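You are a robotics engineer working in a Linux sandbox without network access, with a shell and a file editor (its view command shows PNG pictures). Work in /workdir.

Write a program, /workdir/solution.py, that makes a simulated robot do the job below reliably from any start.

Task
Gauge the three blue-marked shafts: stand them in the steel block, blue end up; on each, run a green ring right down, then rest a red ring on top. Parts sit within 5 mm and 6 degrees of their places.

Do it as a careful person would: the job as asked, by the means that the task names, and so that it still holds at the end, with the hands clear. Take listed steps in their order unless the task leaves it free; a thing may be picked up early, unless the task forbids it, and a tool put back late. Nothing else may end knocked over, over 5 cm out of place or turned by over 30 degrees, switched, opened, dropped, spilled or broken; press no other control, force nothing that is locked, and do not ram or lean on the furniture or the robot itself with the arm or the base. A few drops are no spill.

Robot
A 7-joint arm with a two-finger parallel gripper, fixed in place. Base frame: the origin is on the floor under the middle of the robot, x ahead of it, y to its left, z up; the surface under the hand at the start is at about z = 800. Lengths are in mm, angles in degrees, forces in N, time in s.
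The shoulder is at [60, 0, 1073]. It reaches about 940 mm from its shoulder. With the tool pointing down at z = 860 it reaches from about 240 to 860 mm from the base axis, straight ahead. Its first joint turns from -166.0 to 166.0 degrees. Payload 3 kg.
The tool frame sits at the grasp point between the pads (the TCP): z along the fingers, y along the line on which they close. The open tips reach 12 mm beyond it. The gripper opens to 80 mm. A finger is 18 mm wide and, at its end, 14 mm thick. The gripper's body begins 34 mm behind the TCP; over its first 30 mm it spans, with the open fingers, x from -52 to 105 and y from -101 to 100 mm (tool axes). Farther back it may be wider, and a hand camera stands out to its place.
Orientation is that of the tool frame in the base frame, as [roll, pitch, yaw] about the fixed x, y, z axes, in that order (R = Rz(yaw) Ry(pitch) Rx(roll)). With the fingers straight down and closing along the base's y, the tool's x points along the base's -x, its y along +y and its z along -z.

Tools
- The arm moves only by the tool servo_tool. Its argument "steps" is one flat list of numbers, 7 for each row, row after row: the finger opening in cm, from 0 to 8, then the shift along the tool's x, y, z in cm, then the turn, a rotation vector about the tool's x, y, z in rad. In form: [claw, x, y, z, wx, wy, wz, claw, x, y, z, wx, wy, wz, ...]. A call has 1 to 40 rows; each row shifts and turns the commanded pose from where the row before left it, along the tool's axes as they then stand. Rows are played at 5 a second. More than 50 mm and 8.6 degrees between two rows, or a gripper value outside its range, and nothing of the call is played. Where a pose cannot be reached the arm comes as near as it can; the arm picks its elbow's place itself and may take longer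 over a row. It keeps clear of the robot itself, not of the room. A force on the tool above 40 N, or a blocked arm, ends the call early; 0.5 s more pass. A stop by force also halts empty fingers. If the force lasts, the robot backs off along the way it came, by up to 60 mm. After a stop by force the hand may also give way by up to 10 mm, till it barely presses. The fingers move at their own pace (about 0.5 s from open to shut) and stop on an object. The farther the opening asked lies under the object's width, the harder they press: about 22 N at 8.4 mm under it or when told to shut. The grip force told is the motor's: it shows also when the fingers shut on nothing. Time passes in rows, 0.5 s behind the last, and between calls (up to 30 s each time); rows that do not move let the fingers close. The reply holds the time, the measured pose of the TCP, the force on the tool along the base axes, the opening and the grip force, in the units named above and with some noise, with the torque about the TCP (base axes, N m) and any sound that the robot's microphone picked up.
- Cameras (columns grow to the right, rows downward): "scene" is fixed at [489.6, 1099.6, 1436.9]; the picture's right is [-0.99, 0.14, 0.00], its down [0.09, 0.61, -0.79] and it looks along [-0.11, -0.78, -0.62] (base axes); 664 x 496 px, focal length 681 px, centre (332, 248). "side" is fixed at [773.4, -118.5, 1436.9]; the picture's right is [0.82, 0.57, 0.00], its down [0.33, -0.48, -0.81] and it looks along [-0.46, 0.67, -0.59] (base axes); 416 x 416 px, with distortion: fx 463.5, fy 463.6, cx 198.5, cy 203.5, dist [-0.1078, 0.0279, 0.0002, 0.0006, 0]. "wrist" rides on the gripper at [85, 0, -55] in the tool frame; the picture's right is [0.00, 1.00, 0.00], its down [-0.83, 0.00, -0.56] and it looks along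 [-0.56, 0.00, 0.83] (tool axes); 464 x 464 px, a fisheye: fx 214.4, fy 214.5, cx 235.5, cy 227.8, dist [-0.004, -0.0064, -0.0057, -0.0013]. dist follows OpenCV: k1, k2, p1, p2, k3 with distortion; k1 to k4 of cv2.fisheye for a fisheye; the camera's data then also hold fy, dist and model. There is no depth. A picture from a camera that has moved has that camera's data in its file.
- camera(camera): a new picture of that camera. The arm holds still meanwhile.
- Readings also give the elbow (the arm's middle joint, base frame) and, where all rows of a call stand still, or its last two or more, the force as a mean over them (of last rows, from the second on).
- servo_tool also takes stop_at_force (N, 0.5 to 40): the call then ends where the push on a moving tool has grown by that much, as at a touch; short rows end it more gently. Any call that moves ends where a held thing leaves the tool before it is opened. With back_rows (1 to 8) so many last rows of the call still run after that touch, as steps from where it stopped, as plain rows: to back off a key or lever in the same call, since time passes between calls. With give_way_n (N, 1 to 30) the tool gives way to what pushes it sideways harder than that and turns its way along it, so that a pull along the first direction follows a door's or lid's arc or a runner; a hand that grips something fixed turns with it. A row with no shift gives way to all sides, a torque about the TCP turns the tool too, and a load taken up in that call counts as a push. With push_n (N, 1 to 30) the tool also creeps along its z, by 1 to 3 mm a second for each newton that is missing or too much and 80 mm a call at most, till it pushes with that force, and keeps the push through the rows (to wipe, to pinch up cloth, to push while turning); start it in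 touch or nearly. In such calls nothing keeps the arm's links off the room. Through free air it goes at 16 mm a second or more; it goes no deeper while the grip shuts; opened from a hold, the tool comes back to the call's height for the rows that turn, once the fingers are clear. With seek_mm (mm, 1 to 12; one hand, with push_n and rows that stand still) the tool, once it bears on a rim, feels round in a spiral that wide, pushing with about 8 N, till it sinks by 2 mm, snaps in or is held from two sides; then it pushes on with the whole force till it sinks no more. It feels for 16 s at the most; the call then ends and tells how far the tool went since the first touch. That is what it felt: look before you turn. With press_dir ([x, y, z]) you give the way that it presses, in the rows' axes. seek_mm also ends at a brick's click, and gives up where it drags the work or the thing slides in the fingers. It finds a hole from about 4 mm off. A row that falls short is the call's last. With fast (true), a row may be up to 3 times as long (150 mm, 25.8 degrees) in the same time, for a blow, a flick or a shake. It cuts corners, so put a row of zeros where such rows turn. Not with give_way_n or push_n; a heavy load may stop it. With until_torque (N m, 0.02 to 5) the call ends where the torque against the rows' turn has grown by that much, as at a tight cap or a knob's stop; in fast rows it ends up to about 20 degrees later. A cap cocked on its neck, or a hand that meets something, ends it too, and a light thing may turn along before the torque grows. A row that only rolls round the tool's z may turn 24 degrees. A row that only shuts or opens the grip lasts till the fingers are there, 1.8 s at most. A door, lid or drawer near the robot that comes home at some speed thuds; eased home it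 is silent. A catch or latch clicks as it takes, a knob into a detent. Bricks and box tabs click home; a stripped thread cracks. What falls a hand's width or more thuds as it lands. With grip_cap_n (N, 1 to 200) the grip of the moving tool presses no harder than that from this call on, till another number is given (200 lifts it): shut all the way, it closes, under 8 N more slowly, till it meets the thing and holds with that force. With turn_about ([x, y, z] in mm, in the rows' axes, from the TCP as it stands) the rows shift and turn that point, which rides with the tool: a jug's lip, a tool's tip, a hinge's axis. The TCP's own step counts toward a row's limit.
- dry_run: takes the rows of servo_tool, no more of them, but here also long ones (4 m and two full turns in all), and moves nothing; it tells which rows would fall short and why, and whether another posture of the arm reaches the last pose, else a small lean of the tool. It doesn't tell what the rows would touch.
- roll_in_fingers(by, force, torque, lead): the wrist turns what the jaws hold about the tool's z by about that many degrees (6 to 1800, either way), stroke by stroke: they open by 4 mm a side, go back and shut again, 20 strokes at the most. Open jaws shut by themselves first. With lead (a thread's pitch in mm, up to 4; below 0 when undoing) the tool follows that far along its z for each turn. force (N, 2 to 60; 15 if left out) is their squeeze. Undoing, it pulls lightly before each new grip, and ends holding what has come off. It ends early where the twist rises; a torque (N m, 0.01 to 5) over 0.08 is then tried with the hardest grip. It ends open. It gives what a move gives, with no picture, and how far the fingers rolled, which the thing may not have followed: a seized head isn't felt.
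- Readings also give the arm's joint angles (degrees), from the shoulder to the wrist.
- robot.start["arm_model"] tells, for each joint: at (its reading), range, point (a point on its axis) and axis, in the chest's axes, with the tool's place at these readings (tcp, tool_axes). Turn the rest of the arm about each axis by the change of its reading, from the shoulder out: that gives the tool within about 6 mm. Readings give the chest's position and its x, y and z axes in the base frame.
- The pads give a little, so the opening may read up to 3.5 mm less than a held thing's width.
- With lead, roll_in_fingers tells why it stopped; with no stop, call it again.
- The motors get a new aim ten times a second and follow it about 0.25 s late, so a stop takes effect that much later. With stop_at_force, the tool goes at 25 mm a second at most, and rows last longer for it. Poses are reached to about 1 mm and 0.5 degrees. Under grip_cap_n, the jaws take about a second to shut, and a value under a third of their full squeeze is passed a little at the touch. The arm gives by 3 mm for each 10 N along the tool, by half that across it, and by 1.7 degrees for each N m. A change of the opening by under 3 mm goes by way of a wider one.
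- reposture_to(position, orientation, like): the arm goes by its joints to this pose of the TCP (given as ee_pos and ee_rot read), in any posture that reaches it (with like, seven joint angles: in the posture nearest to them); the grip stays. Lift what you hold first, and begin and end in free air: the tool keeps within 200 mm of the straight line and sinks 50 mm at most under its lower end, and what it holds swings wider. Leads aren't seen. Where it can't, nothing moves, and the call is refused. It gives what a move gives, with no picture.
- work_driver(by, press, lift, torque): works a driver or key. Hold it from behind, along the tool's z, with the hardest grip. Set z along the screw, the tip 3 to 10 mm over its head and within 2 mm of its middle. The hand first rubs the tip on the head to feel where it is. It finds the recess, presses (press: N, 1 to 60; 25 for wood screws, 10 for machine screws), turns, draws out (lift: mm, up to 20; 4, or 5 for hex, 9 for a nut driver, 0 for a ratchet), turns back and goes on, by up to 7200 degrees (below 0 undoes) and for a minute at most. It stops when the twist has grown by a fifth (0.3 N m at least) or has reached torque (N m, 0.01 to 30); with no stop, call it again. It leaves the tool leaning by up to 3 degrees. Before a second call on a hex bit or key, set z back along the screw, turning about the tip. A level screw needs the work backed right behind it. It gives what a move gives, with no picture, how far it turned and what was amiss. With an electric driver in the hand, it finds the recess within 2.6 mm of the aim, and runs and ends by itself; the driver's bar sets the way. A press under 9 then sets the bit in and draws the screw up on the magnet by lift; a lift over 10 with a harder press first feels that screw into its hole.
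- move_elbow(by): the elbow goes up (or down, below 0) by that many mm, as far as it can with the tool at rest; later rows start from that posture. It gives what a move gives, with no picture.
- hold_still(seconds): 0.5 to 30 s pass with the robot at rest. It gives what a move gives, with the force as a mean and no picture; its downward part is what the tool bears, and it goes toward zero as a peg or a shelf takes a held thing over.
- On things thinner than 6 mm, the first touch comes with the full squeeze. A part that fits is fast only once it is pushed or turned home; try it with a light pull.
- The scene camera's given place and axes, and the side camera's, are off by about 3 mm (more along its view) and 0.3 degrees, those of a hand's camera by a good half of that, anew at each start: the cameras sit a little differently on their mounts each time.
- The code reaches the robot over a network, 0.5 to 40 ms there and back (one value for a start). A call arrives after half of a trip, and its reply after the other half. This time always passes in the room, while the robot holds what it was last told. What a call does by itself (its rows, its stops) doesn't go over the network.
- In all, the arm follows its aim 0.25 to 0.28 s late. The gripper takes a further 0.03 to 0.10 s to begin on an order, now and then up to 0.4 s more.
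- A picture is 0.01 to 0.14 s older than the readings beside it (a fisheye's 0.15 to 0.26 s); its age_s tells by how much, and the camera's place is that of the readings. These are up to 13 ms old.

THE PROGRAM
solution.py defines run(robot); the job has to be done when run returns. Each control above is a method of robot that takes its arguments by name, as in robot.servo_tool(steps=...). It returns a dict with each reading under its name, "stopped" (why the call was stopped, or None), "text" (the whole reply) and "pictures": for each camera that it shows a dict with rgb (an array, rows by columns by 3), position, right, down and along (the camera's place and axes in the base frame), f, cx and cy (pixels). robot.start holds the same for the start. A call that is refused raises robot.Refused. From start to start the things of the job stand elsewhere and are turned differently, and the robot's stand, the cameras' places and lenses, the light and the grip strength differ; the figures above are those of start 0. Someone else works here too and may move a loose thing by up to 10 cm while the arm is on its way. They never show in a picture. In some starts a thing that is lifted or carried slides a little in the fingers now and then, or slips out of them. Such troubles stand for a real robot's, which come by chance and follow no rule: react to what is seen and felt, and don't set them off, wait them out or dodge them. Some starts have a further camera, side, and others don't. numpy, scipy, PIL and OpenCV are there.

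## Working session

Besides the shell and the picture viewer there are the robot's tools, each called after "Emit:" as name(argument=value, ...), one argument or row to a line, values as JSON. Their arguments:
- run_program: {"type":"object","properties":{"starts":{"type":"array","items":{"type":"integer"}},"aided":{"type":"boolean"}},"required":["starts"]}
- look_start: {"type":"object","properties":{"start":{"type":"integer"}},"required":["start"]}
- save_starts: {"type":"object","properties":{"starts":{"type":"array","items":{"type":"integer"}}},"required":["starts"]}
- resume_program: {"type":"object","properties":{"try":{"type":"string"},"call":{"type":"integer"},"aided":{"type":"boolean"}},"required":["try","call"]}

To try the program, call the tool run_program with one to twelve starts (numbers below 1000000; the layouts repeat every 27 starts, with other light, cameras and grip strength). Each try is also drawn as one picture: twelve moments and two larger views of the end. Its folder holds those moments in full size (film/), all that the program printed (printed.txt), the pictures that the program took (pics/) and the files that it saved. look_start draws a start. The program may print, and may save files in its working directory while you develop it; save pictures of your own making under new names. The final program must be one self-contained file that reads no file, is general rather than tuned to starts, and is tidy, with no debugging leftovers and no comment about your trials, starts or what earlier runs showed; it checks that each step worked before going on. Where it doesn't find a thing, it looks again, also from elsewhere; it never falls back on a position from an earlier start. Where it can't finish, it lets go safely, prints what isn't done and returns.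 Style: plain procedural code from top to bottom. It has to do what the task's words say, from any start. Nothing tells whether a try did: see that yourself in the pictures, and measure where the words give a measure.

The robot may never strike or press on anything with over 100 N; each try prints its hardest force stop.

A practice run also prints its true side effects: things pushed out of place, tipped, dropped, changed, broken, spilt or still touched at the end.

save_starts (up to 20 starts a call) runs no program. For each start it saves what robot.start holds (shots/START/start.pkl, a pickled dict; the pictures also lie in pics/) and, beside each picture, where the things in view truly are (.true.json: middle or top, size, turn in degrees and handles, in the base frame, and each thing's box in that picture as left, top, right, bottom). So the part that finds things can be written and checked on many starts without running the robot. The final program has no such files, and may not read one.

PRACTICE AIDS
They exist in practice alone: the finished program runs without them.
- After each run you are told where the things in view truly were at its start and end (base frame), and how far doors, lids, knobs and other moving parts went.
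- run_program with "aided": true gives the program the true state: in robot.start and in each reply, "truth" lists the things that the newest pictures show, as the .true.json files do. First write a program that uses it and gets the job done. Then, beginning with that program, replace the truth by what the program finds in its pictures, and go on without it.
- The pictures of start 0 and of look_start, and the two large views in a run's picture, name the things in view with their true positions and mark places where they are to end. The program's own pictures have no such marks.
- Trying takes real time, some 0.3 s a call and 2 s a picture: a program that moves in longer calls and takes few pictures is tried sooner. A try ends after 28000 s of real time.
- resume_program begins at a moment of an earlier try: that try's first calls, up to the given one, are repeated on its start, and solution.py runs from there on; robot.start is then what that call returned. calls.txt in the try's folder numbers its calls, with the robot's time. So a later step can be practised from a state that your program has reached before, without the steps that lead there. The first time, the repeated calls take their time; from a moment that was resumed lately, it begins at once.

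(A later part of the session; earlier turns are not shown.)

```bash
cd /workdir; cat build.sh; wc -l dev/head.py dev/p*.py dev/hooks.py; cat dev/head.py dev/p1_geom.py dev/p2_motion.py
```

```text
cd /workdir; cat dev/head.py dev/p1_geom.py dev/p2_motion.py dev/p3_block.py dev/p4_parts.py dev/p5_job.py dev/hooks.py $1 > solution.py; python3 -m pyflakes solution.py 2>/dev/null | grep -v redefin; python3 -c "exec(open('solution.py').read())"
   38 dev/head.py
   90 dev/p1_geom.py
  195 dev/p2_motion.py
  101 dev/p3_block.py
  158 dev/p4_parts.py
  461 dev/p5_job.py
   31 dev/hooks.py
 1074 total
"""Stands three shafts in the gauge block, runs a green ring down each and rests a red ring on top.

A pose is [x, y, z, heading, tilt]: the fingers close level, across the heading, and point
down and, by the tilt, towards the heading. Lengths are in mm, angles in degrees.
"""
import cv2
import numpy as np
from scipy.optimize import least_squares
from scipy.spatial.transform import Rotation as Rot

UP = np.array([0.0, 0.0, 1.0])
STILL = np.zeros(3)
SHOULDER = np.array([60.0, 0.0, 1073.0])
MAX_REACH = 700.0                # from the shoulder to the wrist
CAMERA = np.array([85.0, 0.0, -55.0])
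BENCH = 800.0
BLOCK_TOP = BENCH + 38
HOLE_PITCH, HOLE_DEPTH = 56.0, 30.0
SHAFT_HALF = 125.0
MARK = 99.5                      # from a shaft's middle to the middle of its blue mark
ON_REST = BENCH + 21             # height of a shaft's axis on the wooden rest
RING_HALF = 5.0                  # half of a ring's thickness
RING_OPENING = 46.0
SHAFT_TOP = BLOCK_TOP - HOLE_DEPTH + 2 * SHAFT_HALF
MARK_Z = SHAFT_TOP - SHAFT_HALF + MARK
STEP_Z = SHAFT_TOP - 12          # where a standing shaft gets its full thickness
SHAFT_TILT, RING_TILT = 56.0, 50.0   # tilts at which an upright shaft passes by the hand
SAFE_Z = SHAFT_TOP + 37          # the hand passes over standing shafts at this height

TRIES = 6                        # for each step

state = {}


class Setback(Exception):
    """A step did not work out."""


# ---------------------------------------------------------------- geometry and pictures

def unit(v):
    return v / np.linalg.norm(v, axis=-1, keepdims=True)


def level(heading):
    return np.array([np.cos(np.radians(heading)), np.sin(np.radians(heading)), 0.0])


def bearing(v):
    return np.degrees(np.arctan2(v[1], v[0]))


def wrap(angle):
    return (angle + 180) % 360 - 180


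def frame(heading, tilt):
    """Tool axes: fingers down, swung towards the heading by tilt, closing across the heading."""
    h, t = level(heading), np.radians(tilt)
    z = h * np.sin(t) - UP * np.cos(t)
    x = -h * np.cos(t) - UP * np.sin(t)
    return np.c_[x, np.cross(z, x), z]


def make_view(picture, on_hand):
    return dict(picture, img=picture["rgb"].astype(np.float32), on_hand=on_hand,
                eye=np.array(picture["position"], float),
                axes=np.array([picture["right"], picture["down"], picture["along"]], float))


def camera_pose(view, mount=None):
    """Place and axes of a view's camera; the hand camera's are corrected by its measured mount."""
    if not view["on_hand"]:
        return view["eye"], view["axes"]
    mount = state["mount"] if mount is None else mount
    return view["eye"] - state["bias"] + mount[:3] @ view["axes"], Rot.from_rotvec(mount[3:]).as_matrix() @ view["axes"]


def project(view, points, mount=None):
    eye, axes = camera_pose(view, mount)
    x, y, z = np.moveaxis((points - eye) @ axes.T, -1, 0)
    k = view.get("dist", [0] * 5)
    if view.get("model") == "fisheye":
        r = np.hypot(x, y) + 1e-9
        t = np.arctan2(r, z)
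        s = t * np.polyval([k[3], k[2], k[1], k[0], 1], t * t) / r
        u, v, seen = x * s, y * s, t < 1.07
    else:
        u, v = x / np.maximum(z, 1), y / np.maximum(z, 1)
        r2 = u * u + v * v
        s, seen = np.polyval([k[4], k[1], k[0], 1], r2), (z > 1) & (r2 < 1)
        u, v = (u * s + 2 * k[2] * u * v + k[3] * (r2 + 2 * u * u),
                v * s + 2 * k[3] * u * v + k[2] * (r2 + 2 * v * v))
    pixels = np.stack([view["f"] * u + view["cx"], view.get("fy", view["f"]) * v + view["cy"]], -1)
    return pixels, seen


def sample(view, points, image=None):
    """Colours at a 2-D array of points in space; NaN where the camera doesn't see them."""
    pixels, seen = project(view, points)
    image = view["img"] if image is None else image
    seen = seen & (pixels > 0).all(-1) & (pixels < np.array(image.shape[1::-1]) - 1).all(-1)
    out = cv2.remap(image, pixels.astype(np.float32), None, cv2.INTER_CUBIC)
    out[~seen] = np.nan
    return out


def plan_grid(centre, half, step):
    """Level square grid of points round a centre."""
    t = np.arange(-half, half + step / 2, step)
    return np.asarray(centre, float) + np.stack([*np.meshgrid(t, t), np.zeros((len(t), len(t)))], -1)


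def circle(n):
    return np.array([level(a) for a in np.arange(n) * 360 / n])


def peaks(score, least, apart):
    top = (score >= cv2.dilate(score, np.ones((apart, apart), np.uint8))) & (score > least)
    rows, cols = np.nonzero(top)
    order = np.argsort(-score[rows, cols])
    return rows[order], cols[order]


def round_about(image, radius, n=12):
    """The image as seen at n places on a circle about each pixel."""
    return np.array([np.roll(image, np.round(-radius * d[1::-1]).astype(int), (0, 1)) for d in circle(n)])


# ---------------------------------------------------------------- moving

def note(reply):
    state.update(p=np.array(reply["ee_pos"], float), gap=reply["finger_gap"],
                 R=Rot.from_euler("xyz", reply["ee_rot"], degrees=True).as_matrix(),
                 force=np.array(reply.get("mean force", reply["wrist_force"]), float))
    return reply


def make_pose(p, heading, tilt):
    """A pose, with the turn of the heading that the last joint can take at that place."""
    middle = bearing(p) + 45
    return np.array([*p, middle + wrap(heading - middle), tilt], float)


def pose():
    h, z = np.cross(state["R"][:, 1], UP), state["R"][:, 2]
    return make_pose(state["p"], bearing(h), np.degrees(np.arctan2(z @ h, -z[2])))


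def in_room(point):
    """Where a point that rides with the tool is now."""
    return state["p"] + state["R"] @ point


def in_hand(point):
    return state["R"].T @ (point - state["p"])


def play(places, axes, **options):
    """Takes the tool through places and axes, a row each; tells whether it got to the end."""
    p, R = state["p"], state["R"]
    rows = []
    for q, Q in zip(places, axes):
        rows.append([state["opening"] / 10, *(R.T @ (q - p) / 10), *Rot.from_matrix(R.T @ Q).as_rotvec()])
        p, R = q, Q
    for first in range(0, len(rows), 40):
        reply = note(state["robot"].servo_tool(steps=np.ravel(rows[first:first + 40]).tolist(), **options))
        if reply["stopped"] or any("out of reach" in key for key in reply):
            return False
    return True


def between(poses, pace=35):
    """Rows along straight lines through the poses, with a short rest at each corner."""
    rows = []
    for a, b in zip(poses, poses[1:]):
        count = int(max(np.linalg.norm((b - a)[:3]) / pace, np.linalg.norm((b - a)[3:]) / 6.5)) + 1
        rows += list(np.linspace(a, b, count + 1))
    return rows[1:]


def follow(rows, **options):
    state["trail"] += rows
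    rows = rows + [rows[-1]] * 2
    return play([row[:3] for row in rows], [frame(*row[3:]) for row in rows], **options)


def shift(*legs, pace=20, **options):
    """Straight moves, one after the other, with no turn."""
    places = [state["p"]]
    for leg in legs:
        places += list(np.linspace(places[-1], places[-1] + leg, int(np.linalg.norm(leg) / pace) + 2)[1:])
    return play(places[1:], [state["R"]] * len(places), **options)


def set_fingers(opening, **options):
    state["opening"] = opening
    shift(STILL, STILL, STILL, STILL, **options)


def arm_at(q):
    """Wrist, forearm direction, wrist axis, wrist bend and reach used at a pose, with the elbow up."""
    z = frame(*q[3:])[:, 2]
    wrist = knuckle = q[:3] - 207 * z
    for _ in range(5):
        span = wrist - SHOULDER
        out, reach = unit(span * [1, 1, 0]), np.linalg.norm(span)
        pitch = np.arcsin(span[2] / reach) - np.arccos(min(1, (47520 + reach ** 2) / (786 * reach))) - 0.21
        fore, left = out * np.cos(pitch) + UP * np.sin(pitch), np.cross(UP, out)
        sense = np.sign(np.cross(fore, z) @ left)
        axis = unit(sense * np.cross(fore, z) + 0.05 * left)
        wrist = (wrist + knuckle - 88 * unit(np.cross(z, axis))) / 2
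    return wrist, fore, axis, sense * np.degrees(np.arccos(fore @ z)), reach


def within_reach(q):
    """The pose, drawn in towards the shoulder if it lies too far out."""
    q = q.copy()
    for _ in range(3):
        q[:2] -= max(0, arm_at(q)[4] - MAX_REACH) * unit(q[:2] - SHOULDER[:2])
    return q


def at_height(q, z):
    return np.array([q[0], q[1], z, q[3], q[4]])


def obstacles(done=None):
    """Points on the block, the standing shafts and their red rings: x, y, z, radius and how much a gap counts."""
    points = [[0, 0, 0, 0, 1]]
    if "holes" in state:
        along, across = state["along"], np.cross(state["along"], UP)
        points += [[*(state["holes"][1] + a * along + b * across), 0, 3]
                   for a in np.linspace(-88, 88, 13) for b in np.linspace(-32, 32, 5)]
    for part, index in state["done"] if done is None else done:
        x, y = state["holes"][index][:2]
        if part == "shaft":
            points += [[x, y, z, 6, 1] for z in np.arange(SHAFT_TOP - 4, BLOCK_TOP, -10)]
        else:
            points += [[x, y, SHAFT_TOP - 8, 17, 1] if part == "red" else [x, y, BLOCK_TOP - 2, 16, 3]]
    return np.array(points, float)


def hand_boxes(opening):
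    """Boxes round the hand, as lowest and highest corner in the tool's axes."""
    inner, outer = opening / 2, opening / 2 + 15
    return np.array([[[-10, inner, -34], [10, outer, 12]], [[-10, -outer, -34], [10, -inner, 12]],
                     [[-24, -102, -70], [24, 102, -34]], [[-53, -22, -82], [-24, 22, -46]],
                     [[24, -26, -100], [114, 26, -49]],
                     [[-12, inner, -34], [12, outer + 12, -12]], [[-12, -outer - 12, -34], [12, -inner, -12]],
                     [[-33, -102, -105], [33, 102, -70]], [[-36, -92, -165], [36, 0, -105]],
                     [[-48, -48, -280], [48, 48, -105]]])


def clearance(poses, points, opening):
    """The least room between hand or forearm, at any of the poses, and these obstacles."""
    boxes, room = hand_boxes(opening), np.inf
    for q in poses:
        local = (points[:, :3] - q[:3]) @ frame(*q[3:])
        beyond = np.maximum(boxes[:, None, 0] - local, local - boxes[:, None, 1])
        hand = np.linalg.norm(np.maximum(beyond, 0), axis=-1) + np.minimum(beyond.max(-1), 0)
        wrist, fore, axis = arm_at(q)[:3]
        balls = wrist + np.array([[0, 0], [0, 40], [0, 85], [-70, 80], [-140, 60], [-210, 20], [-290, 0]]) @ [fore, axis]
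        arm = np.linalg.norm(balls[:, None] - points[:, :3], axis=-1) - 66
        room = min(room, ((np.vstack([hand, arm]) - points[:, 3]) * points[:, 4]).min())
    return room


def room_along(corners):
    return clearance([within_reach(q) for q in corners[:1] + between(corners, 15)], obstacles(), state["opening"])


def glide(*corners):
    """Goes through poses in free air; slowly and feeling for a touch where there is little room."""
    corners = [pose(), *corners]
    care = {"stop_at_force": 8} if room_along(corners) < 10 else {}
    if not follow([within_reach(q) for q in between(corners, 30)], **care):
        raise Setback("a move was cut short")


def travel(goal):
    """Goes to a pose: straight if there is room, else round a corner or over the top of the shafts."""
    start = pose()
    enough = min(20, room_along([start]) - 2, room_along([goal]) - 2)
    top = max(start[2], goal[2])
    for corners in ([goal], [at_height(start, top), at_height(goal, top), goal]):
        if abs(goal[3] - start[3]) < 130 and room_along([start] + corners) > enough:
            return glide(*corners)
    glide(at_height(start, max(start[2], SAFE_Z)), at_height(goal, max(goal[2], SAFE_Z)), goal)


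def rise():
    """Takes the open hand up over the shafts; a tilted hand draws back from its shaft first."""
    here = pose()
    back = here + [*(45 * (UP - level(here[3]))), 0, 0] if here[4] > 40 else here + [0, 0, 20, 0, 0]
    follow([within_reach(q) for q in between([here, back], 12)])
    if back[2] < SAFE_Z:
        glide(at_height(back, SAFE_Z))


def with_room(poses):
    """The poses, moved away from the row of holes until the hand can come down to each of them."""
    offset = np.mean(poses, 0)[:3] - state["holes"][1]
    away = unit((offset - np.clip(offset @ state["along"], -HOLE_PITCH, HOLE_PITCH) * state["along"]) * [1, 1, 0])
    for distance in range(0, 161, 20):
        moved = [q + [*(distance * away), 0, 0] for q in poses]
        if all(room_along([at_height(q, SAFE_Z), q]) > 22 for q in moved):
            return moved
    return [at_height(q, SAFE_Z) for q in poses]


def look(camera="wrist"):
    view = make_view(state["robot"].camera(camera=camera)["pictures"][camera], camera == "wrist")
    if view["on_hand"]:
        state["views"] = state["views"][-39:] + [view]
    return view


def aim_at(target, heading, tilt, dip, distance):
    """The pose in which the hand camera sees the target at this distance, dip degrees below level."""
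    eye = target - distance * (level(heading) * np.cos(np.radians(dip)) - UP * np.sin(np.radians(dip)))
    return make_pose(eye - frame(heading, tilt) @ CAMERA, heading, tilt)
```

```bash
cd /workdir; cat dev/p3_block.py dev/p4_parts.py
```

```text
# ---------------------------------------------------------------- finding the block

def ray(view, point):
    return unit(point - camera_pose(view)[0])


def fit_dark_disc(view, centre, radius):
    """Middle of a dark round opening in a level face, as this view has it; None if there is none."""
    spokes, radii = circle(32), np.arange(radius - 2.5, radius + 2.5, 0.1)
    for _ in range(4):
        grey = sample(view, centre + spokes[:, None] * radii[:, None]).mean(-1)
        if np.isnan(grey).any():
            return None
        rise = np.gradient(cv2.GaussianBlur(np.log(grey.clip(0) + 40), (0, 0), 2, sigmaY=0.5), axis=1)
        rim = radii[rise.argmax(1)]
        fit = least_squares(lambda x: spokes[:, :2] @ x[:2] + x[2] - rim, [0, 0, radius], loss="cauchy", f_scale=0.3)
        centre = centre + [*fit.x[:2], 0]
    return centre if np.mean(abs(fit.fun) < 0.5) > 0.7 and abs(fit.x[2] - radius) < 1.2 else None


def find_hole_rows(view, centre, half, step=1.5):
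    """Rows of three holes in a smooth top, as (score, holes), the best first."""
    grid = plan_grid([centre[0], centre[1], BLOCK_TOP], half, step)
    core = cv2.GaussianBlur(sample(view, grid).mean(-1), (0, 0), 2 / step)
    around = round_about(core, 11 / step)
    dark = np.nan_to_num((2 * around.min(0) - around.mean(0) - core) / (around.mean(0) + 10))
    rows, cols = (index[:150] for index in peaks(dark, 0.08, int(12 / step)))
    spots, depth = grid[rows, cols], dark[rows, cols]
    found = []
    for i, j in np.argwhere(np.triu(abs(np.linalg.norm(spots[:, None] - spots, axis=-1) - 2 * HOLE_PITCH) < 9)):
        off = np.linalg.norm(spots - (spots[i] + spots[j]) / 2, axis=1)
        k = off.argmin()
        if off[k] < 3:
            along = unit(spots[j] - spots[i])
            lanes = np.array([-20, -13, 13, 20])[:, None, None] * np.cross(UP, along)
            top = sample(view, spots[k] + lanes + np.arange(-76, 77, 2)[:, None] * along).mean(-1)
            rough = np.nanmean(abs(top[:, 3:] - top[:, :-3])) / np.nanmean(top)
            found.append((depth[[i, j, k]].min() / (1 + (rough / 0.04) ** 2), spots[[i, k, j]]))
    return sorted(found, key=lambda row: -row[0])


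def set_block(holes):
    """Keeps the holes from the robot's right to its left, and the heading square to their row."""
    if np.cross(holes[1], holes[2] - holes[0])[2] < 0:
        holes = holes[::-1]
    along = unit((holes[2] - holes[0]) * [1, 1, 0])
    state.update(holes=holes, along=along, normal=bearing(along) - 90)


def measure_block():
    """Looks at the holes from several sides, and fits their places and the hand camera's mount."""
    seen, offsets = [], []
    for aside, turn, tilt, dip, distance in [(70, 0, 0, 75, 160), (40, 75, -25, 90, 140), (0, 60, 45, 45, 150),
                                             (0, 0, 25, 60, 125), (-70, 0, 0, 70, 135), (-20, -70, 0, 70, 130)]:
        travel(aim_at(state["holes"][1] + aside * state["along"], state["normal"] + turn, tilt, dip, distance))
        view = look()
        offsets.append(view["eye"] - in_room(CAMERA))
        rows = find_hole_rows(view, state["holes"][1], 100, 0.75)
        if rows and not seen:
            set_block(rows[0][1])
        for spot in rows[0][1] if rows else state["holes"]:
            middle = fit_dark_disc(view, spot, 4.5)
            if middle is not None:
                index = np.linalg.norm(state["holes"] - middle, axis=1).argmin()
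                seen.append((view, index, project(view, middle)[0]))
    if len(seen) < 9:
        return False
    state["bias"] = np.mean(offsets, 0)

    def holes_of(x):
        return x[:3] + np.outer([-1, 0, 1], level(x[3])) * HOLE_PITCH

    def misses(x):
        pixels = [(project(view, holes_of(x)[index], x[4:])[0] - pixel) / 0.3 for view, index, pixel in seen]
        return np.r_[np.arcsinh(np.ravel(pixels)), x[4:7] / 1.5, x[7:] / 0.0025, (x[2] - BLOCK_TOP) / 0.4]

    fit = least_squares(misses, np.r_[state["holes"][1], bearing(state["along"]), state["mount"]], x_scale="jac")
    if np.median(abs(fit.fun)) > 1.6:
        return False
    state["mount"] = fit.x[4:]
    set_block(holes_of(np.r_[fit.x[:2], BLOCK_TOP, fit.x[3]]))
    state["low things"].append((state["holes"][1], state["along"], 90, 34))
    return True


def find_block():
    """Tries the best rows of holes in the first pictures, then sweeps the bench with the hand camera."""
    views = [make_view(picture, name == "wrist") for name, picture in state["robot"].start["pictures"].items()]
    for azimuth in (45, 5, 85, None):
        rows = sorted((row for view in views for row in find_hole_rows(view, [350, 100], 800)), key=lambda row: -row[0])
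        for score, holes in rows[:3]:
            if score > 0.1 and 350 < np.linalg.norm(holes[1][:2]) < 1000:
                set_block(holes)
                if measure_block():
                    return
        if azimuth is not None:
            travel(make_pose(560 * level(azimuth) + SAFE_Z * UP, azimuth, 0))
            views = [look(), look("scene")]
    raise Setback("the steel block was not found")


# ---------------------------------------------------------------- finding shafts and rings

def greenness(colours):
    return (colours[..., 1] - colours[..., 0]) / (colours[..., 1] + colours[..., 0] + 20)


def blueness(colours):
    return (colours[..., 2] - colours[..., :2].max(-1)) / (colours[..., 2] + 20)


def crossing(sights):
    """The point nearest to some (view, point on its ray), and the farthest that a ray passes by."""
    across = [np.eye(3) - np.outer(ray(view, point), ray(view, point)) for view, point in sights]
    point = np.linalg.solve(sum(across), sum(a @ p for a, (_, p) in zip(across, sights)))
    return point, max(np.linalg.norm(a @ (point - p)) for a, (_, p) in zip(across, sights))


def nearest_to_ray(spots, view, point):
    return min(spots, key=lambda spot: np.linalg.norm(np.cross(spot - point, ray(view, spot))), default=None)


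def on_standing_shaft(view, point, *heights):
    """Whether what the view shows at this point lies at one of these heights on a standing shaft."""
    places = [np.array([*state["holes"][index][:2], z]) for part, index in state["done"] if part == "shaft" for z in heights]
    return any(np.linalg.norm(np.cross(point - place, ray(view, point))) < 15 for place in places)


def find_marks(view, grid):
    """Middles of the patches on a grid of points that look like a shaft's blue mark."""
    right, down = grid[0, 1] - grid[0, 0], grid[1, 0] - grid[0, 0]
    step = np.linalg.norm(right)
    blue = (np.nan_to_num(blueness(sample(view, grid))) > 0.2).astype(np.uint8)
    blue = cv2.morphologyEx(blue, cv2.MORPH_OPEN, np.ones((2 * int(2 / step) + 1,) * 2, np.uint8))
    _, _, stats, middles = cv2.connectedComponentsWithStats(blue)
    return [grid[0, 0] + middle @ [right, down] for stat, middle in zip(stats[1:], middles[1:])
            if 70 < stat[4] * step ** 2 < 600 and max(stat[2:4]) * step < 45]


def mark_near(view, point, half):
    """The blue mark that this view shows nearest to a point, or None."""
    sight, t = ray(view, point), np.arange(-half, half, 0.4)
    right = unit(np.cross(sight, view["axes"][1]))
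    grid = point + t[:, None] * right + t[:, None, None] * np.cross(sight, right)
    return nearest_to_ray(find_marks(view, grid), view, point)


def ridge(view, mark, ways, stations=np.arange(20, 216, 5)):
    """How much a steel rod shows behind the mark, for each way that its blue end may point."""
    axis = mark - ways[:, None] * stations[:, None]
    across = unit(np.cross(ways[:, None], ray(view, axis)))
    steel = view["img"].min(-1)
    lanes = [sample(view, axis + t * across, steel) for t in (-8, -3.5, -1.2, 1.2, 3.5, 8)]
    body = np.mean(lanes[1:5], 0)
    return np.nan_to_num(((body - np.maximum(lanes[0], lanes[5])) / (body + 20)).clip(-0.1, 0.4)).mean(1)


def find_shafts(view, centre, half):
    """Lying shafts, as (mark, way that the blue end points)."""
    found, ways = [], circle(360)
    for mark in find_marks(view, plan_grid([*centre[:2], ON_REST], half, 1.0)):
        score = ridge(view, mark, ways)
        if score.max() > 0.12 and not on_standing_shaft(view, mark, MARK_Z):
            found.append((mark, ways[score.argmax()]))
    return found


def find_rings(view, centre, half):
    """Rings that lie flat with their faces at about the centre's height, as (colour, middle of the face)."""
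    grid = plan_grid(centre, half, 1.0)
    core = cv2.GaussianBlur(sample(view, grid).mean(-1), (0, 0), 1.8)
    face = round_about(core, 9).mean(0)
    found = []
    for spot in grid[peaks(np.nan_to_num((face - core) / (face + 10)), 0.2, 13)][:500]:
        colours = sample(view, spot + circle(24)[:, None] * np.array([0, 2.5, 7.5, 10, 14.5, 24])[:, None])
        if np.isnan(colours[:, :5]).any():
            continue
        grey, green = colours.mean(-1), greenness(colours)
        face_tint, outside = np.median(green[:, 2:4]), np.median(np.nan_to_num(green[:, 5]))
        low, rim, high = np.percentile(green[:, 4], [25, 50, 75])
        if (grey[:, :2].mean() > 0.66 * np.percentile(grey[:, 2:4].max(1), 20) or face_tint > 0.12
                or np.percentile(abs(green[:, 2:4] - face_tint), 85) > 0.15 or np.median(blueness(colours[:, 4])) > 0.1):
            continue
        if rim > max(face_tint + 0.07, 0.04) and low > face_tint + 0.02:
            found.append(("green", spot))
        elif rim < min(max(face_tint, outside) - 0.09, face_tint, -0.08) and high < -0.02:
            found.append(("red", spot))
    return found


def mat_mask(view):
    """1 where a picture shows the bench's green mat."""
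    if "mat" not in view:
        logs = np.log(cv2.GaussianBlur(view["img"], (0, 0), 1) + 8)
        tint = logs[..., [0, 2]] - logs[..., [1]]
        green = (tint[..., 0] < -0.25) & (tint[..., 1] < -0.08)
        usual = np.median(tint[green], 0) if green.sum() > 2000 else np.nan
        view["mat"] = (green & (abs(tint - usual) < [0.2, 0.13]).all(-1)).astype(np.float32)
    return view["mat"]


def seen_free(points):
    """Which points have been seen against the mat, or lie over a thing known to be lower."""
    free = np.zeros(points.shape[:-1], bool)
    for view in state["views"]:
        free |= sample(view, points, mat_mask(view)) > 0.8
    for middle, way, length, width in state["low things"]:
        offset = points - middle
        over = (abs(offset @ way) < length) & (abs(offset @ np.cross(UP, way)) < width)
        free |= over & (offset[..., 2] > 0)
    return free



def loose_rings(view):
    """Rings that lie about, as (colour, middle of the face, whether it has mat round it)."""
    found = []
    for colour, spot in find_rings(view, [*state["holes"][1][:2], BENCH + 2 * RING_HALF], 480):
        on_mat = np.nan_to_num(sample(view, spot + 28 * circle(24)[None], mat_mask(view))).mean() > 0.3
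        if (np.linalg.norm(spot - state["holes"][1]) < (520 if on_mat else 260)
                and not on_standing_shaft(view, spot, BLOCK_TOP + 2 * RING_HALF, SHAFT_TOP)):
            found.append((colour, spot, on_mat))
    return found


# ---------------------------------------------------------------- seeing what is done

def hole_is_empty(view, hole):
    grey = sample(view, hole + np.array([1, 11])[:, None, None] * circle(16)).mean(-1)
    return 2 * grey[1].min() - grey[1].mean() - grey[0].mean() > 0.1 * grey[1].mean()


def mark_is_up(view, hole):
    """Whether a blue mark, with bare steel under it, shows where a seated shaft has it."""
    side = unit(np.cross(ray(view, hole), UP))
    points = hole + (MARK_Z - BLOCK_TOP + np.arange(-36, 7, 2))[:, None, None] * UP + np.arange(-3, 4)[:, None] * side
    blue = blueness(sample(view, points))
    return bool(((np.median(blue[-7:], 0) > 0.2) & (np.median(blue[:8], 0) < 0.12)).any())


def ring_tints(view, middle, colour):
    """How much more of a ring's colour than its face the near rim and the far edge show."""
    toward = bearing(camera_pose(view)[0] - middle)

    def tint(radii, height, angles):
        points = middle + height * UP + np.reshape(radii, (-1, 1, 1)) * np.array([level(toward + a) for a in angles])
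        return np.median((greenness(sample(view, points)) * (1 if colour == "green" else -1)).max(0))

    face = max(0, tint([9], RING_HALF, range(-130, 131, 20)))
    return np.nan_to_num([tint([16], 0, range(-50, 51, 10)) - face, tint(range(13, 18), RING_HALF, range(110, 251, 10)) - face])


def ring_on_top(view, hole, colour):
    """The height of the middle of a ring of this colour at the top of a shaft, or None."""
    heights = np.arange(STEP_Z - 3, SHAFT_TOP + 12)
    rim, edge = np.transpose([ring_tints(view, np.array([*hole[:2], z]), colour) for z in heights])
    shows = (rim > 0.15) & (edge > 0.06)
    return np.average(heights[shows], weights=(rim * edge)[shows]) if shows.sum() > 1 else None
```

```bash
cd /workdir; cat dev/p5_job.py; cat dev/hooks.py
```

```text
def lookout(forward, aside, z, turn=0):
    place = state["holes"][1] + forward * level(state["normal"]) + aside * state["along"]
    state["opening"] = 80
    travel(*with_room([make_pose([*place[:2], z], state["normal"] + turn, 0)]))
    return look()


def inspect():
    """Looks at the block and notes what is done; looks from elsewhere too before it strikes a step off."""
    seen, empty, state["perched"] = set(), set(), {}
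    for forward, aside in [(-120, 0), (-140, 45), (-100, -45)]:
        view = state["overview"] = lookout(forward, aside, SAFE_Z)
        for index, hole in enumerate(state["holes"]):
            if hole_is_empty(view, hole):
                empty.add(index)
            elif mark_is_up(view, hole):
                seen.add(("shaft", index))
            if ring_tints(view, hole + RING_HALF * UP, "green")[0] > 0.1:
                seen.add(("green", index))
            for colour in ("green", "red"):
                height = ring_on_top(view, hole, colour)
                if height and colour == "red" and height < STEP_Z + RING_HALF + 4:
                    seen.add((colour, index))
                elif height:
                    state["perched"][colour, index] = height
        log("   inspect", sorted(seen), empty, state["perched"], "expected", sorted(state["done"]))
        if state["done"] <= seen:
            break
    standing = {index for part, index in state["done"] | seen if part == "shaft"} - empty
    state["done"] = {("shaft", index) for index in standing} | {step for step in seen if step[1] in standing}
    note(state["robot"].move_elbow(by=300))


# ---------------------------------------------------------------- picking up and putting down

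def lookouts():
    """Yields views of the bench round the block, from one place after another."""
    yield state["overview"]
    for place in [(-130, 0, 1010), (-110, 200, 980), (-110, -200, 980)]:
        yield lookout(*place)
    yield look("scene")
    for place in [(60, 0, SAFE_Z), (-200, 0, SAFE_Z, 90), (-200, 0, SAFE_Z, -90)]:
        yield lookout(*place)


def times_tried(point):
    return sum(np.linalg.norm((point - other)[:2]) < 20 for other in state["tried"])


def holding(width):
    return abs(state["gap"] - width) < 3.5


def lower_to(goal):
    """Comes straight down to a pose; False if something is in the way."""
    if follow(between([pose(), at_height(goal, goal[2] + 14)], 6), stop_at_force=8):
        shift((goal[:3] - state["p"]) * [1, 1, 0], (goal[2] - state["p"][2]) * UP, STILL, pace=3, stop_at_force=6)
    return state["p"][2] < goal[2] + 2.5


def take(grasp, width):
    """Comes down to a grasp and shuts the fingers on a thing of this width."""
    if not lower_to(grasp):
        state["blocked"].append(grasp)
        raise Setback("something is in the way of the hand")
    set_fingers(0)
    state["trail"] = [pose()]
    look()  # DEV
    if not holding(width):
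        raise Setback("the fingers did not get hold of the part")


def lift(width):
    here = pose()
    follow([within_reach(q) for q in between([here, at_height(here, here[2] + 14)], 5)
            + between([at_height(here, here[2] + 14), at_height(here, min(here[2] + 70, SAFE_Z))], 15)])
    check_grip(width)


def check_grip(width):
    if not holding(width):
        raise Setback("the part slipped out of the fingers")


def withdraw():
    """Takes whatever the hand still holds back the way it came, lets go of it there and rises."""
    if state["opening"] == 0:
        if state["gap"] > 4:
            source, *rows = state["trail"]
            here = pose()
            rows = rows[:1 + np.argmin([np.linalg.norm(q - here) for q in rows])] if rows else []
            rows = [q for q in rows[::-1] if np.linalg.norm(q - source) > 20]
            if rows:
                follow(between([here, rows[0]], 10) + rows)
            if np.linalg.norm(state["p"] - source[:3]) < 60:
                lower_to(source)
            else:
                shift((BENCH + 12 - state["p"][2]) * UP, pace=5, stop_at_force=5)
        set_fingers(state["gap"] + 13, grip_cap_n=200)
    rise()


def measure_shaft(mark, way):
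    """Looks at a lying shaft from two places; gives its middle and the way of its blue end, or None."""
    sights, side = [], unit(np.cross(UP, way))
    side *= np.sign(side @ (mark - state["holes"][1]))
    state["opening"] = 80
    for place in with_room([make_pose(mark - 45 * way + aside * side + 120 * UP, bearing(way), -20) for aside in (70, 0)]):
        travel(place)
        view = look()
        mark = mark_near(view, mark, 30 if sights else 60)
        if mark is None:
            return None
        sights.append((view, mark))
    mark, miss = crossing(sights)
    if miss > 1.5 or not BENCH < mark[2] < BENCH + 90:
        return None
    best = np.array([bearing(way), 0.0])
    for span in (20, 3, 0.6):
        angles = best + np.stack(np.meshgrid(*[np.linspace(-span, span, 21)] * 2), -1).reshape(-1, 2)
        ways = np.array([frame(heading, pitch + 90)[:, 2] for heading, pitch in angles])
        score = sum(ridge(view, mark, ways) for view, _ in sights)
        best = angles[score.argmax()]
    log("   shaft", mark, miss, best, score.max())
    if score.max() < 0.24:
        return None
    for height in (ON_REST, BENCH + 5):
        if abs(mark[2] - height) < 2.5 and abs(best[1]) < 3:
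            mark = mark + ray(view, mark) * (height - mark[2]) / ray(view, mark)[2]
            headings = best[0] + np.linspace(-1.5, 1.5, 61)
            best = [headings[ridge(view, mark, np.array([level(h) for h in headings])).argmax()], 0]
    way = frame(best[0], best[1] + 90)[:, 2]
    return mark - MARK * way, way


def pick_shaft():
    """Takes up the lying shaft nearest to the block; gives its plain tip and its way in the tool's axes."""
    for view in lookouts():
        shafts = find_shafts(view, state["holes"][1], 480)
        shafts.sort(key=lambda s: (times_tried(s[0]) // 3, -(s[0] - MARK * s[1]) @ level(state["normal"])))
        for mark, way in shafts:
            state["tried"].append(mark)
            found = measure_shaft(mark, way)
            if found is None:
                break
            middle, way = found
            pitch = np.degrees(np.arcsin(way[2]))
            grasp = make_pose([*middle[:2], max(middle[2] + 1, BENCH + 16)], bearing(way), SHAFT_TILT - 90 + pitch)
            state["opening"] = 24
            travel(at_height(grasp, grasp[2] + 70))
            if ridge(look(), middle + MARK * way, way[None], np.arange(70, 216, 5))[0] < 0.12:
                raise Setback("the shaft is no longer where it was")
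            take(grasp, 10)
            held = in_hand(middle - SHAFT_HALF * way) * [1, 0, 1], unit(state["R"].T @ way * [1, 0, 1])
            lift(10)
            return held
    raise Setback("no loose shaft was found")


def bore_near(view, colour, spot, half):
    """The middle of the face of the ring of this colour that the view shows nearest to a spot, or None."""
    found = nearest_to_ray([face for c, face in find_rings(view, spot, half) if c == colour], view, spot)
    return None if found is None else fit_dark_disc(view, found, 5.1)


def measure_ring(colour, spot):
    """Looks at a ring from two places; gives its middle, or None."""
    sights, heading = [], bearing(spot)
    state["opening"] = 80
    for place in with_room([make_pose(spot + 25 * level(heading) + aside * level(heading + 90) + 125 * UP, heading, 0)
                            for aside in (35, -35)]):
        travel(place)
        view = look()
        spot = bore_near(view, colour, spot, 45 if sights else 70)
        if spot is None:
            return None
        sights.append((view, spot))
    face, miss = crossing(sights)
    log("   ring", face, miss)
    if miss > 1.5 or not BENCH + 6 < face[2] < BENCH + 55:
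        return None
    if face[2] < BENCH + 2 * RING_HALF + 1.5:
        face = np.mean([p + ray(v, p) * (BENCH + 9.5 - p[2]) / ray(v, p)[2] for v, p in sights], 0)
    return face + (0.5 - RING_HALF) * UP


def ring_grasp(middle, heading, tilt):
    """The pose with the fingertips just over what the ring lies on."""
    t = np.radians(tilt)
    height = 12 * np.cos(t) + 9 * abs(np.sin(t)) + 1.2 - RING_HALF
    return make_pose(middle + height * (UP - np.clip(np.tan(t), -0.33, 0.33) * level(heading)), heading, tilt)


def over_shaft(index, tilt):
    """The pose over a shaft's top, turned a little away from its neighbours."""
    return make_pose([*state["holes"][index][:2], SHAFT_TOP + 34], state["normal"] + 19 * (1 - index), tilt)


def can_thread(tilt):
    return tilt > -1 and all(arm_at(over_shaft(index, tilt))[4] < MAX_REACH for index in range(3))


def plan_grasp(middle, points, tilts=(0, 9, 18, 27, -18, -27, -36)):
    """The best grasp of a ring and its cost: clear of the obstacles, over free bench, fit for threading."""
    underside = np.array([[x, y, high[2]] for low, high in hand_boxes(RING_OPENING)[:5]
                          for x in np.linspace(low[0] - 5, high[0] + 5, 4)
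                          for y in np.linspace(low[1] - 3, high[1] + 3, 2 + int((high[1] - low[1]) / 15))])
    grasps, costs = [], []
    for tilt in tilts:
        unfit = not can_thread(tilt)
        for turn in range(-105, 196, 15):
            grasp = ring_grasp(middle, bearing(middle) + turn, tilt)
            column = [within_reach(at_height(grasp, grasp[2] + z)) for z in (0, 55, 125, 195)]
            room = clearance(column, points, RING_OPENING)
            bend, reach = arm_at(at_height(grasp, grasp[2] + 40))[3:]
            blocked = sum(np.linalg.norm(q[:2] - grasp[:2]) < 15 and abs(wrap(q[3] - grasp[3])) < 35 for q in state["blocked"])
            grasps.append(grasp)
            costs.append(0.04 * abs(tilt) + 0.008 * abs(turn) + 6 * unfit + 0.04 * max(0, 25 - room) ** 2 + 20 * blocked
                         + 0.5 * max(0, reach - MAX_REACH + 8) + 0.2 * max(0, 5 - bend))
    places = np.array([grasp[:3] + underside @ frame(*grasp[3:]).T for grasp in grasps])
    places[..., 2] = np.maximum(places[..., 2] - 4, middle[2] - 2)
    costs = np.array(costs) + 0.5 * (~seen_free(places)).sum(1)
    return grasps[costs.argmin()], costs.min()


def take_ring(colour, middle, **choice):
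    """Takes up a measured ring; gives its middle in the tool's axes and the tool's tilt."""
    grasp, cost = plan_grasp(middle, obstacles(), **choice)
    log("   ring grasp", grasp, cost)
    if cost > 60:
        raise Setback("there is no room to grip the %s ring" % colour)
    state["opening"] = RING_OPENING
    travel(at_height(grasp, grasp[2] + 100))
    view, face = look(), middle + RING_HALF * UP
    if not any(np.linalg.norm(spot - face) < 4 for _, spot in find_rings(view, face, 40)):
        raise Setback("the %s ring is no longer where it was" % colour)
    take(grasp, 32)
    held = in_hand(middle) * [1, 0, 1], grasp[4]
    lift(32)
    return held


def set_aside(tilt):
    """Lays the held ring on open mat near by, where it can be gripped with the shafts standing."""
    grid = plan_grid([*state["holes"][1][:2], BENCH + RING_HALF], 400, 4)
    mat = np.nan_to_num(sample(state["overview"], grid, mat_mask(state["overview"]))) > 0.5
    free = 4 * cv2.distanceTransform(np.pad(mat, 1).astype(np.uint8), cv2.DIST_L2, 5)[1:-1, 1:-1]
    from_row = np.linalg.norm(grid[..., None, :] - state["holes"], axis=-1).min(-1)
    merit = (100 - 0.02 * np.linalg.norm(grid - state["p"], axis=-1) - 0.3 * (55 - free).clip(0)
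             - 0.15 * (190 - from_row).clip(0) - 0.1 * (abs(np.linalg.norm(grid[..., :2], axis=-1) - 560) - 200).clip(0))
    spots = grid[peaks((merit * (free > 28)).astype(np.float32), 1, 15)][:3]
    if not len(spots):
        raise Setback("there is no free place for a ring")
    plans = [plan_grasp(spot, obstacles(), [tilt]) for spot in spots]
    goal = min(enumerate(plans), key=lambda plan: plan[0] + plan[1][1])[1][0]
    log("   set aside", goal, [p[1] for p in plans], spots.tolist())
    glide(at_height(pose(), max(state["p"][2], BLOCK_TOP + 85)))
    travel(at_height(goal, BLOCK_TOP + 85))
    check_grip(32)
    if not lower_to(goal) and state["p"][2] > goal[2] + 9:
        raise Setback("something is in the way of the ring")
    set_fingers(RING_OPENING)
    rise()


def pick_ring(colour):
    """Takes up a loose ring of this colour, the one nearest to the block first."""
    for view in lookouts():
        spots = [(times_tried(spot) // 2, not on_mat, np.linalg.norm(spot - state["holes"][1]), *spot)
                 for c, spot, on_mat in loose_rings(view) if c == colour]
        for spot in np.reshape(sorted(spots), (-1, 6))[:3, 3:]:
            state["tried"].append(spot)
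            middle = measure_ring(colour, spot)
            if middle is not None:
                return take_ring(colour, middle)
    raise Setback("no loose %s ring was found" % colour)


def retake_ring(index, height):
    """Grips a ring that has stuck at the very top of a shaft."""
    tilt = next(tilt for tilt in (0, 9, 18, 27) if can_thread(tilt) or tilt == 27)
    middle = np.array([*state["holes"][index][:2], height])
    state["opening"] = 42
    travel(over_shaft(index, tilt))
    take(ring_grasp(middle - UP, over_shaft(index, tilt)[3], tilt), 32)
    return in_hand(middle) * [1, 0, 1], tilt


def make_room():
    """Moves away the rings that could not be gripped any more once the shafts stand."""
    finished = obstacles([(part, index) for part in ("shaft", "green", "red") for index in range(3)])
    for _ in range(8):
        try:
            state["overview"] = lookout(-130, 0, 1010)
            for mark, way in find_shafts(state["overview"], state["holes"][1], 480):
                state["low things"].append((mark - MARK * way + 7 * UP, way, SHAFT_HALF, 22))
            near = [(colour, spot, spot - RING_HALF * UP) for colour, spot, on_mat in loose_rings(state["overview"])
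                    if on_mat and times_tried(spot) < 2 and np.linalg.norm(state["holes"] - spot, axis=1).min() < 180]
            log("   near", [(c, s.round(), plan_grasp(m, finished)[1].round(1), plan_grasp(m, obstacles())[1].round(1)) for c, s, m in near])
            colour, spot = next(((colour, spot) for colour, spot, middle in near
                                 if plan_grasp(middle, finished)[1] > plan_grasp(middle, obstacles())[1] + 2), (None, None))
            if colour is None:
                return
            state["tried"].append(spot)
            middle = measure_ring(colour, spot)
            if middle is not None:
                set_aside(take_ring(colour, middle, tilts=(0, 9, 18))[1])
        except Setback as reason:
            print("Moving a ring aside:", reason)
            withdraw()


# ---------------------------------------------------------------- putting together

def work_down(point, hole, goal, play, spread, tries):
    """Lowers a held point over a hole to below the goal height; after each touch it tries the likeliest place left."""
    spots = plan_grid(STILL, 3 * spread + play, 0.1)
    chance = np.exp(-0.5 * (spots ** 2).sum(-1) / spread ** 2)
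    for _ in range(tries):
        likely = cv2.GaussianBlur(chance, (0, 0), 7 * play)
        way = hole + spots[np.unravel_index(likely.argmax(), likely.shape)] - in_room(point)
        shift(3 * UP, way * [1, 1, 0], STILL, (goal - 8 - in_room(point)[2]) * UP, pace=1.6, stop_at_force=4)
        landed = in_room(point)
        log("   feel", landed - hole * [1, 1, 0])
        if landed[2] < goal or state["gap"] < 4:
            break
        chance *= 1 - 0.85 * np.exp(-(((hole + spots - landed)[..., :2] ** 2).sum(-1) / play ** 2) ** 2)
    return landed[2] < goal


def find_tip(tip, hole):
    """Where the held shaft's tip is now: its height by a touch on the block, the rest by the camera."""
    ahead, side = level(pose()[3]), level(pose()[3] + 90)
    shift((hole[2] + 40 - in_room(tip)[2]) * UP, pace=5)
    shift((hole + 13 * side - in_room(tip)) * [1, 1, 0], -50 * UP, pace=2.5, stop_at_force=4)
    touch = state["p"][2] + 0.5
    shift(10 * UP, STILL, STILL, pace=5)
    rim = np.array([*in_room(tip)[:2], hole[2] + state["p"][2] - touch]) - 4 * ahead
    lane = rim + np.arange(-12, 12, 0.2)[:, None] * ahead
    grey = sample(look(), lane + np.linspace(-1.5, 1.5, 5)[:, None, None] * side).mean((0, 2))
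    rise_ = np.nan_to_num(grey[8:] - grey[:-8])
    return in_hand(lane[4 + rise_.argmax()] + 4 * ahead) * [1, 0, 1]


def seat_shaft(tip, hole, tries):
    if not work_down(tip, hole, hole[2] - 15, 0.5, 0.8, tries):
        return False
    for _ in range(3):
        shift((hole[2] - HOLE_DEPTH - 3 - in_room(tip)[2]) * UP, pace=2, stop_at_force=7)
        log("   depth", in_room(tip) - hole)
        if in_room(tip)[2] < hole[2] - HOLE_DEPTH + 1.5:
            break
    return in_room(tip)[2] < hole[2] - HOLE_DEPTH + 4


def stand_shaft(index):
    hole, normal = state["holes"][index], state["normal"]
    tip, up = pick_shaft()
    tilt = np.degrees(np.arctan2(-up[0], -up[2]))
    over = max((make_pose(hole + 40 * UP - frame(normal + turn, tilt) @ tip, normal + turn, tilt) for turn in (50, 0, -50)),
               key=lambda q: min(15, room_along([at_height(q, q[2] - 70)])))
    glide(at_height(pose(), SAFE_Z), make_pose(at_height(over, SAFE_Z)[:3] - 130 * level(normal), normal + 90, tilt - 90),
          at_height(over, SAFE_Z) - [*(50 * level(over[3])), 0, 0], over)
    check_grip(10)
    look()  # DEV
    shift((hole[2] + 6 - in_room(tip)[2]) * UP, pace=4, stop_at_force=4)
    if not seat_shaft(tip, hole, 4):
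        check_grip(10)
        tip = find_tip(tip, hole)
        log("   tip now", tip)
        if not seat_shaft(tip, hole, 14):
            raise Setback("the shaft does not go into its hole")
    check_grip(10)
    set_fingers(34)
    state["done"].add(("shaft", index))
    rise()


def run_down(middle, index):
    """Guides a threaded ring down its shaft in a light grip, with the hand swung out of the shaft's way."""
    set_fingers(0, grip_cap_n=3)
    centre, heading = in_room(middle), state["normal"] + 35 * (1 - index)
    turns = np.linspace(pose()[3:], make_pose(centre, heading, RING_TILT)[3:], 16)[1:]
    if follow([make_pose(centre - frame(*turn) @ middle, *turn) for turn in turns]):
        top = make_pose([*state["holes"][index][:2], centre[2]] - frame(heading, RING_TILT) @ middle, heading, RING_TILT)
        follow(between([pose(), at_height(top, top[2] - 10), at_height(top, BLOCK_TOP + 40)], 6), stop_at_force=8)
    log("   let go at", in_room(middle) - state["holes"][index])
    look()  # DEV


def place_ring(colour, index):
    hole = state["holes"][index]
    height = state["perched"].get((colour, index))
    middle, tilt = retake_ring(index, height) if height else pick_ring(colour)
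    if not height and not can_thread(tilt):
        return set_aside(tilt)
    bottom = middle - RING_HALF * frame(0, tilt).T @ UP
    if not height:
        over = over_shaft(index, tilt)
        over[:2] -= (frame(*over[3:]) @ middle)[:2]
        glide(at_height(pose(), SAFE_Z), over)
        check_grip(32)
        look()  # DEV
        shift((SHAFT_TOP + 8 - in_room(bottom)[2]) * UP, pace=4, stop_at_force=4)
    if colour == "green":
        threaded = work_down(bottom, hole, STEP_Z - 6, 1.0, 1.3, 20)
    else:
        threaded = any(work_down(bottom, hole, STEP_Z + 2, 1.6, spread, tries) or in_room(bottom)[2] < SHAFT_TOP - 3
                       for spread, tries in [(1.0, 4), (1.8, 12)])
    check_grip(32)
    if not threaded:
        raise Setback("the ring does not go onto its shaft")
    if colour == "green":
        run_down(middle, index)
    set_fingers(42, grip_cap_n=200)
    state["done"].add((colour, index))
    rise()


def open_steps():
    steps = [("shaft", index) for index in (2, 1, 0)] + [(colour, index) for colour in ("green", "red") for index in range(3)]
    return [step for step in steps if step not in state["done"]]


def describe(part, index):
    return "%s at the %s hole" % (part if part == "shaft" else part + " ring", ("right", "middle", "left")[index])


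def gauge_shafts():
    """Does the steps in their order, and lets a look at the block decide which one is next."""
    needs, tries = {"green": "shaft", "red": "green"}, []
    while True:
        inspect()
        steps = [(part, index) for part, index in open_steps() if tries.count((part, index)) < TRIES
                 and (part == "shaft" or (needs[part], index) in state["done"])]
        if not steps:
            return
        part, index = steps[0]
        tries.append(steps[0])
        try:
            stand_shaft(index) if part == "shaft" else place_ring(part, index)
        except Setback as reason:
            print("%s: %s" % (describe(part, index), reason))
            withdraw()


def run(robot):
    state.clear()
    state.update({"robot": robot, "opening": 80, "mount": np.zeros(6), "bias": np.zeros(3), "done": set(),
                  "views": [], "low things": [], "trail": [], "tried": [], "blocked": []})
    note(robot.start)
    try:
        find_block()
        make_room()
        gauge_shafts()
    except (Setback, robot.Refused) as reason:
        print("Stopped:", reason)
    for step in open_steps():
        print("Not done:", describe(*step))


# ---- development hooks (not part of the final program)
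import pickle, sys, traceback
np.set_printoptions(suppress=True, precision=2, linewidth=220)
DEV = {"n": 0, "truth": {}}
import builtins
def log(*a):
    with open("log.txt", "a") as f: builtins.print(*a, file=f)
def print(*a): log(*a); builtins.print(*a)
def look(camera="wrist"):
    r = state["robot"].camera(camera=camera); P = r["pictures"][camera]
    if r.get("truth") is not None: DEV["last"] = r["truth"]
    who = sys._getframe(1).f_code.co_name
    D = dict(P, p=state["p"], R=state["R"], truth=r.get("truth"), mount=state["mount"], bias=state["bias"], who=who, gap=state["gap"], on_hand=camera == "wrist", holes=state.get("holes"), done=set(state["done"]))
    pickle.dump(D, open("v%03d.pkl" % DEV["n"], "wb")); log("[pic %d %s %s]" % (DEV["n"], camera, who)); DEV["n"] += 1
    for t in r.get("truth") or []:
        c = np.array(t["centre"])
        if np.linalg.norm(c - state["p"]) < 60 and state["gap"] < 34 and ("ring" in t["name"] or "marked" in t["name"]): log("      truly in hand", t["name"], in_hand(c).round(1), c, t["yaw"], t["tilt"], t["foot_top_z"])
    view = make_view(P, camera == "wrist")
    if view["on_hand"]: state["views"] = state["views"][-39:] + [view]
    return view
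_note = note
KNOWN = {'time_s','ee_pos','ee_rot','wrist_force','torque','finger_gap','finger_force','joint angles','stopped','text','pictures','elbow','chest position','chest axes','truth','arm_model',"joints allow a turn about the tool's z of",'mean force'}
def note(r):
    _note(r); DEV["c"] = DEV.get("c", -1) + 1
    f = sys._getframe(1); names = []
    while f and len(names) < 5: names.append(f.f_code.co_name); f = f.f_back
    log("  t%.0f c%d" % (r["time_s"], DEV["c"] + DEV["n"]), "<".join(n for n in names if n not in ("play", "run", "<module>"))[:44], pose().round(1), "F", state["force"], "gap", r["finger_gap"], [int(a) for a in r["joint angles"]], (r["stopped"] or "")[:60], [(k, str(r[k])[:90]) for k in r if k not in KNOWN and not k.startswith("stopped")] or "")
    return r
def truth(name): return [t for t in DEV.get("last", []) if t["name"].startswith(name)]
```

```bash
cd /workdir; sh build.sh; ls runs | tail -5
```

```text
017_start51
017_start59
018_start34
018_start44
019_start34
```

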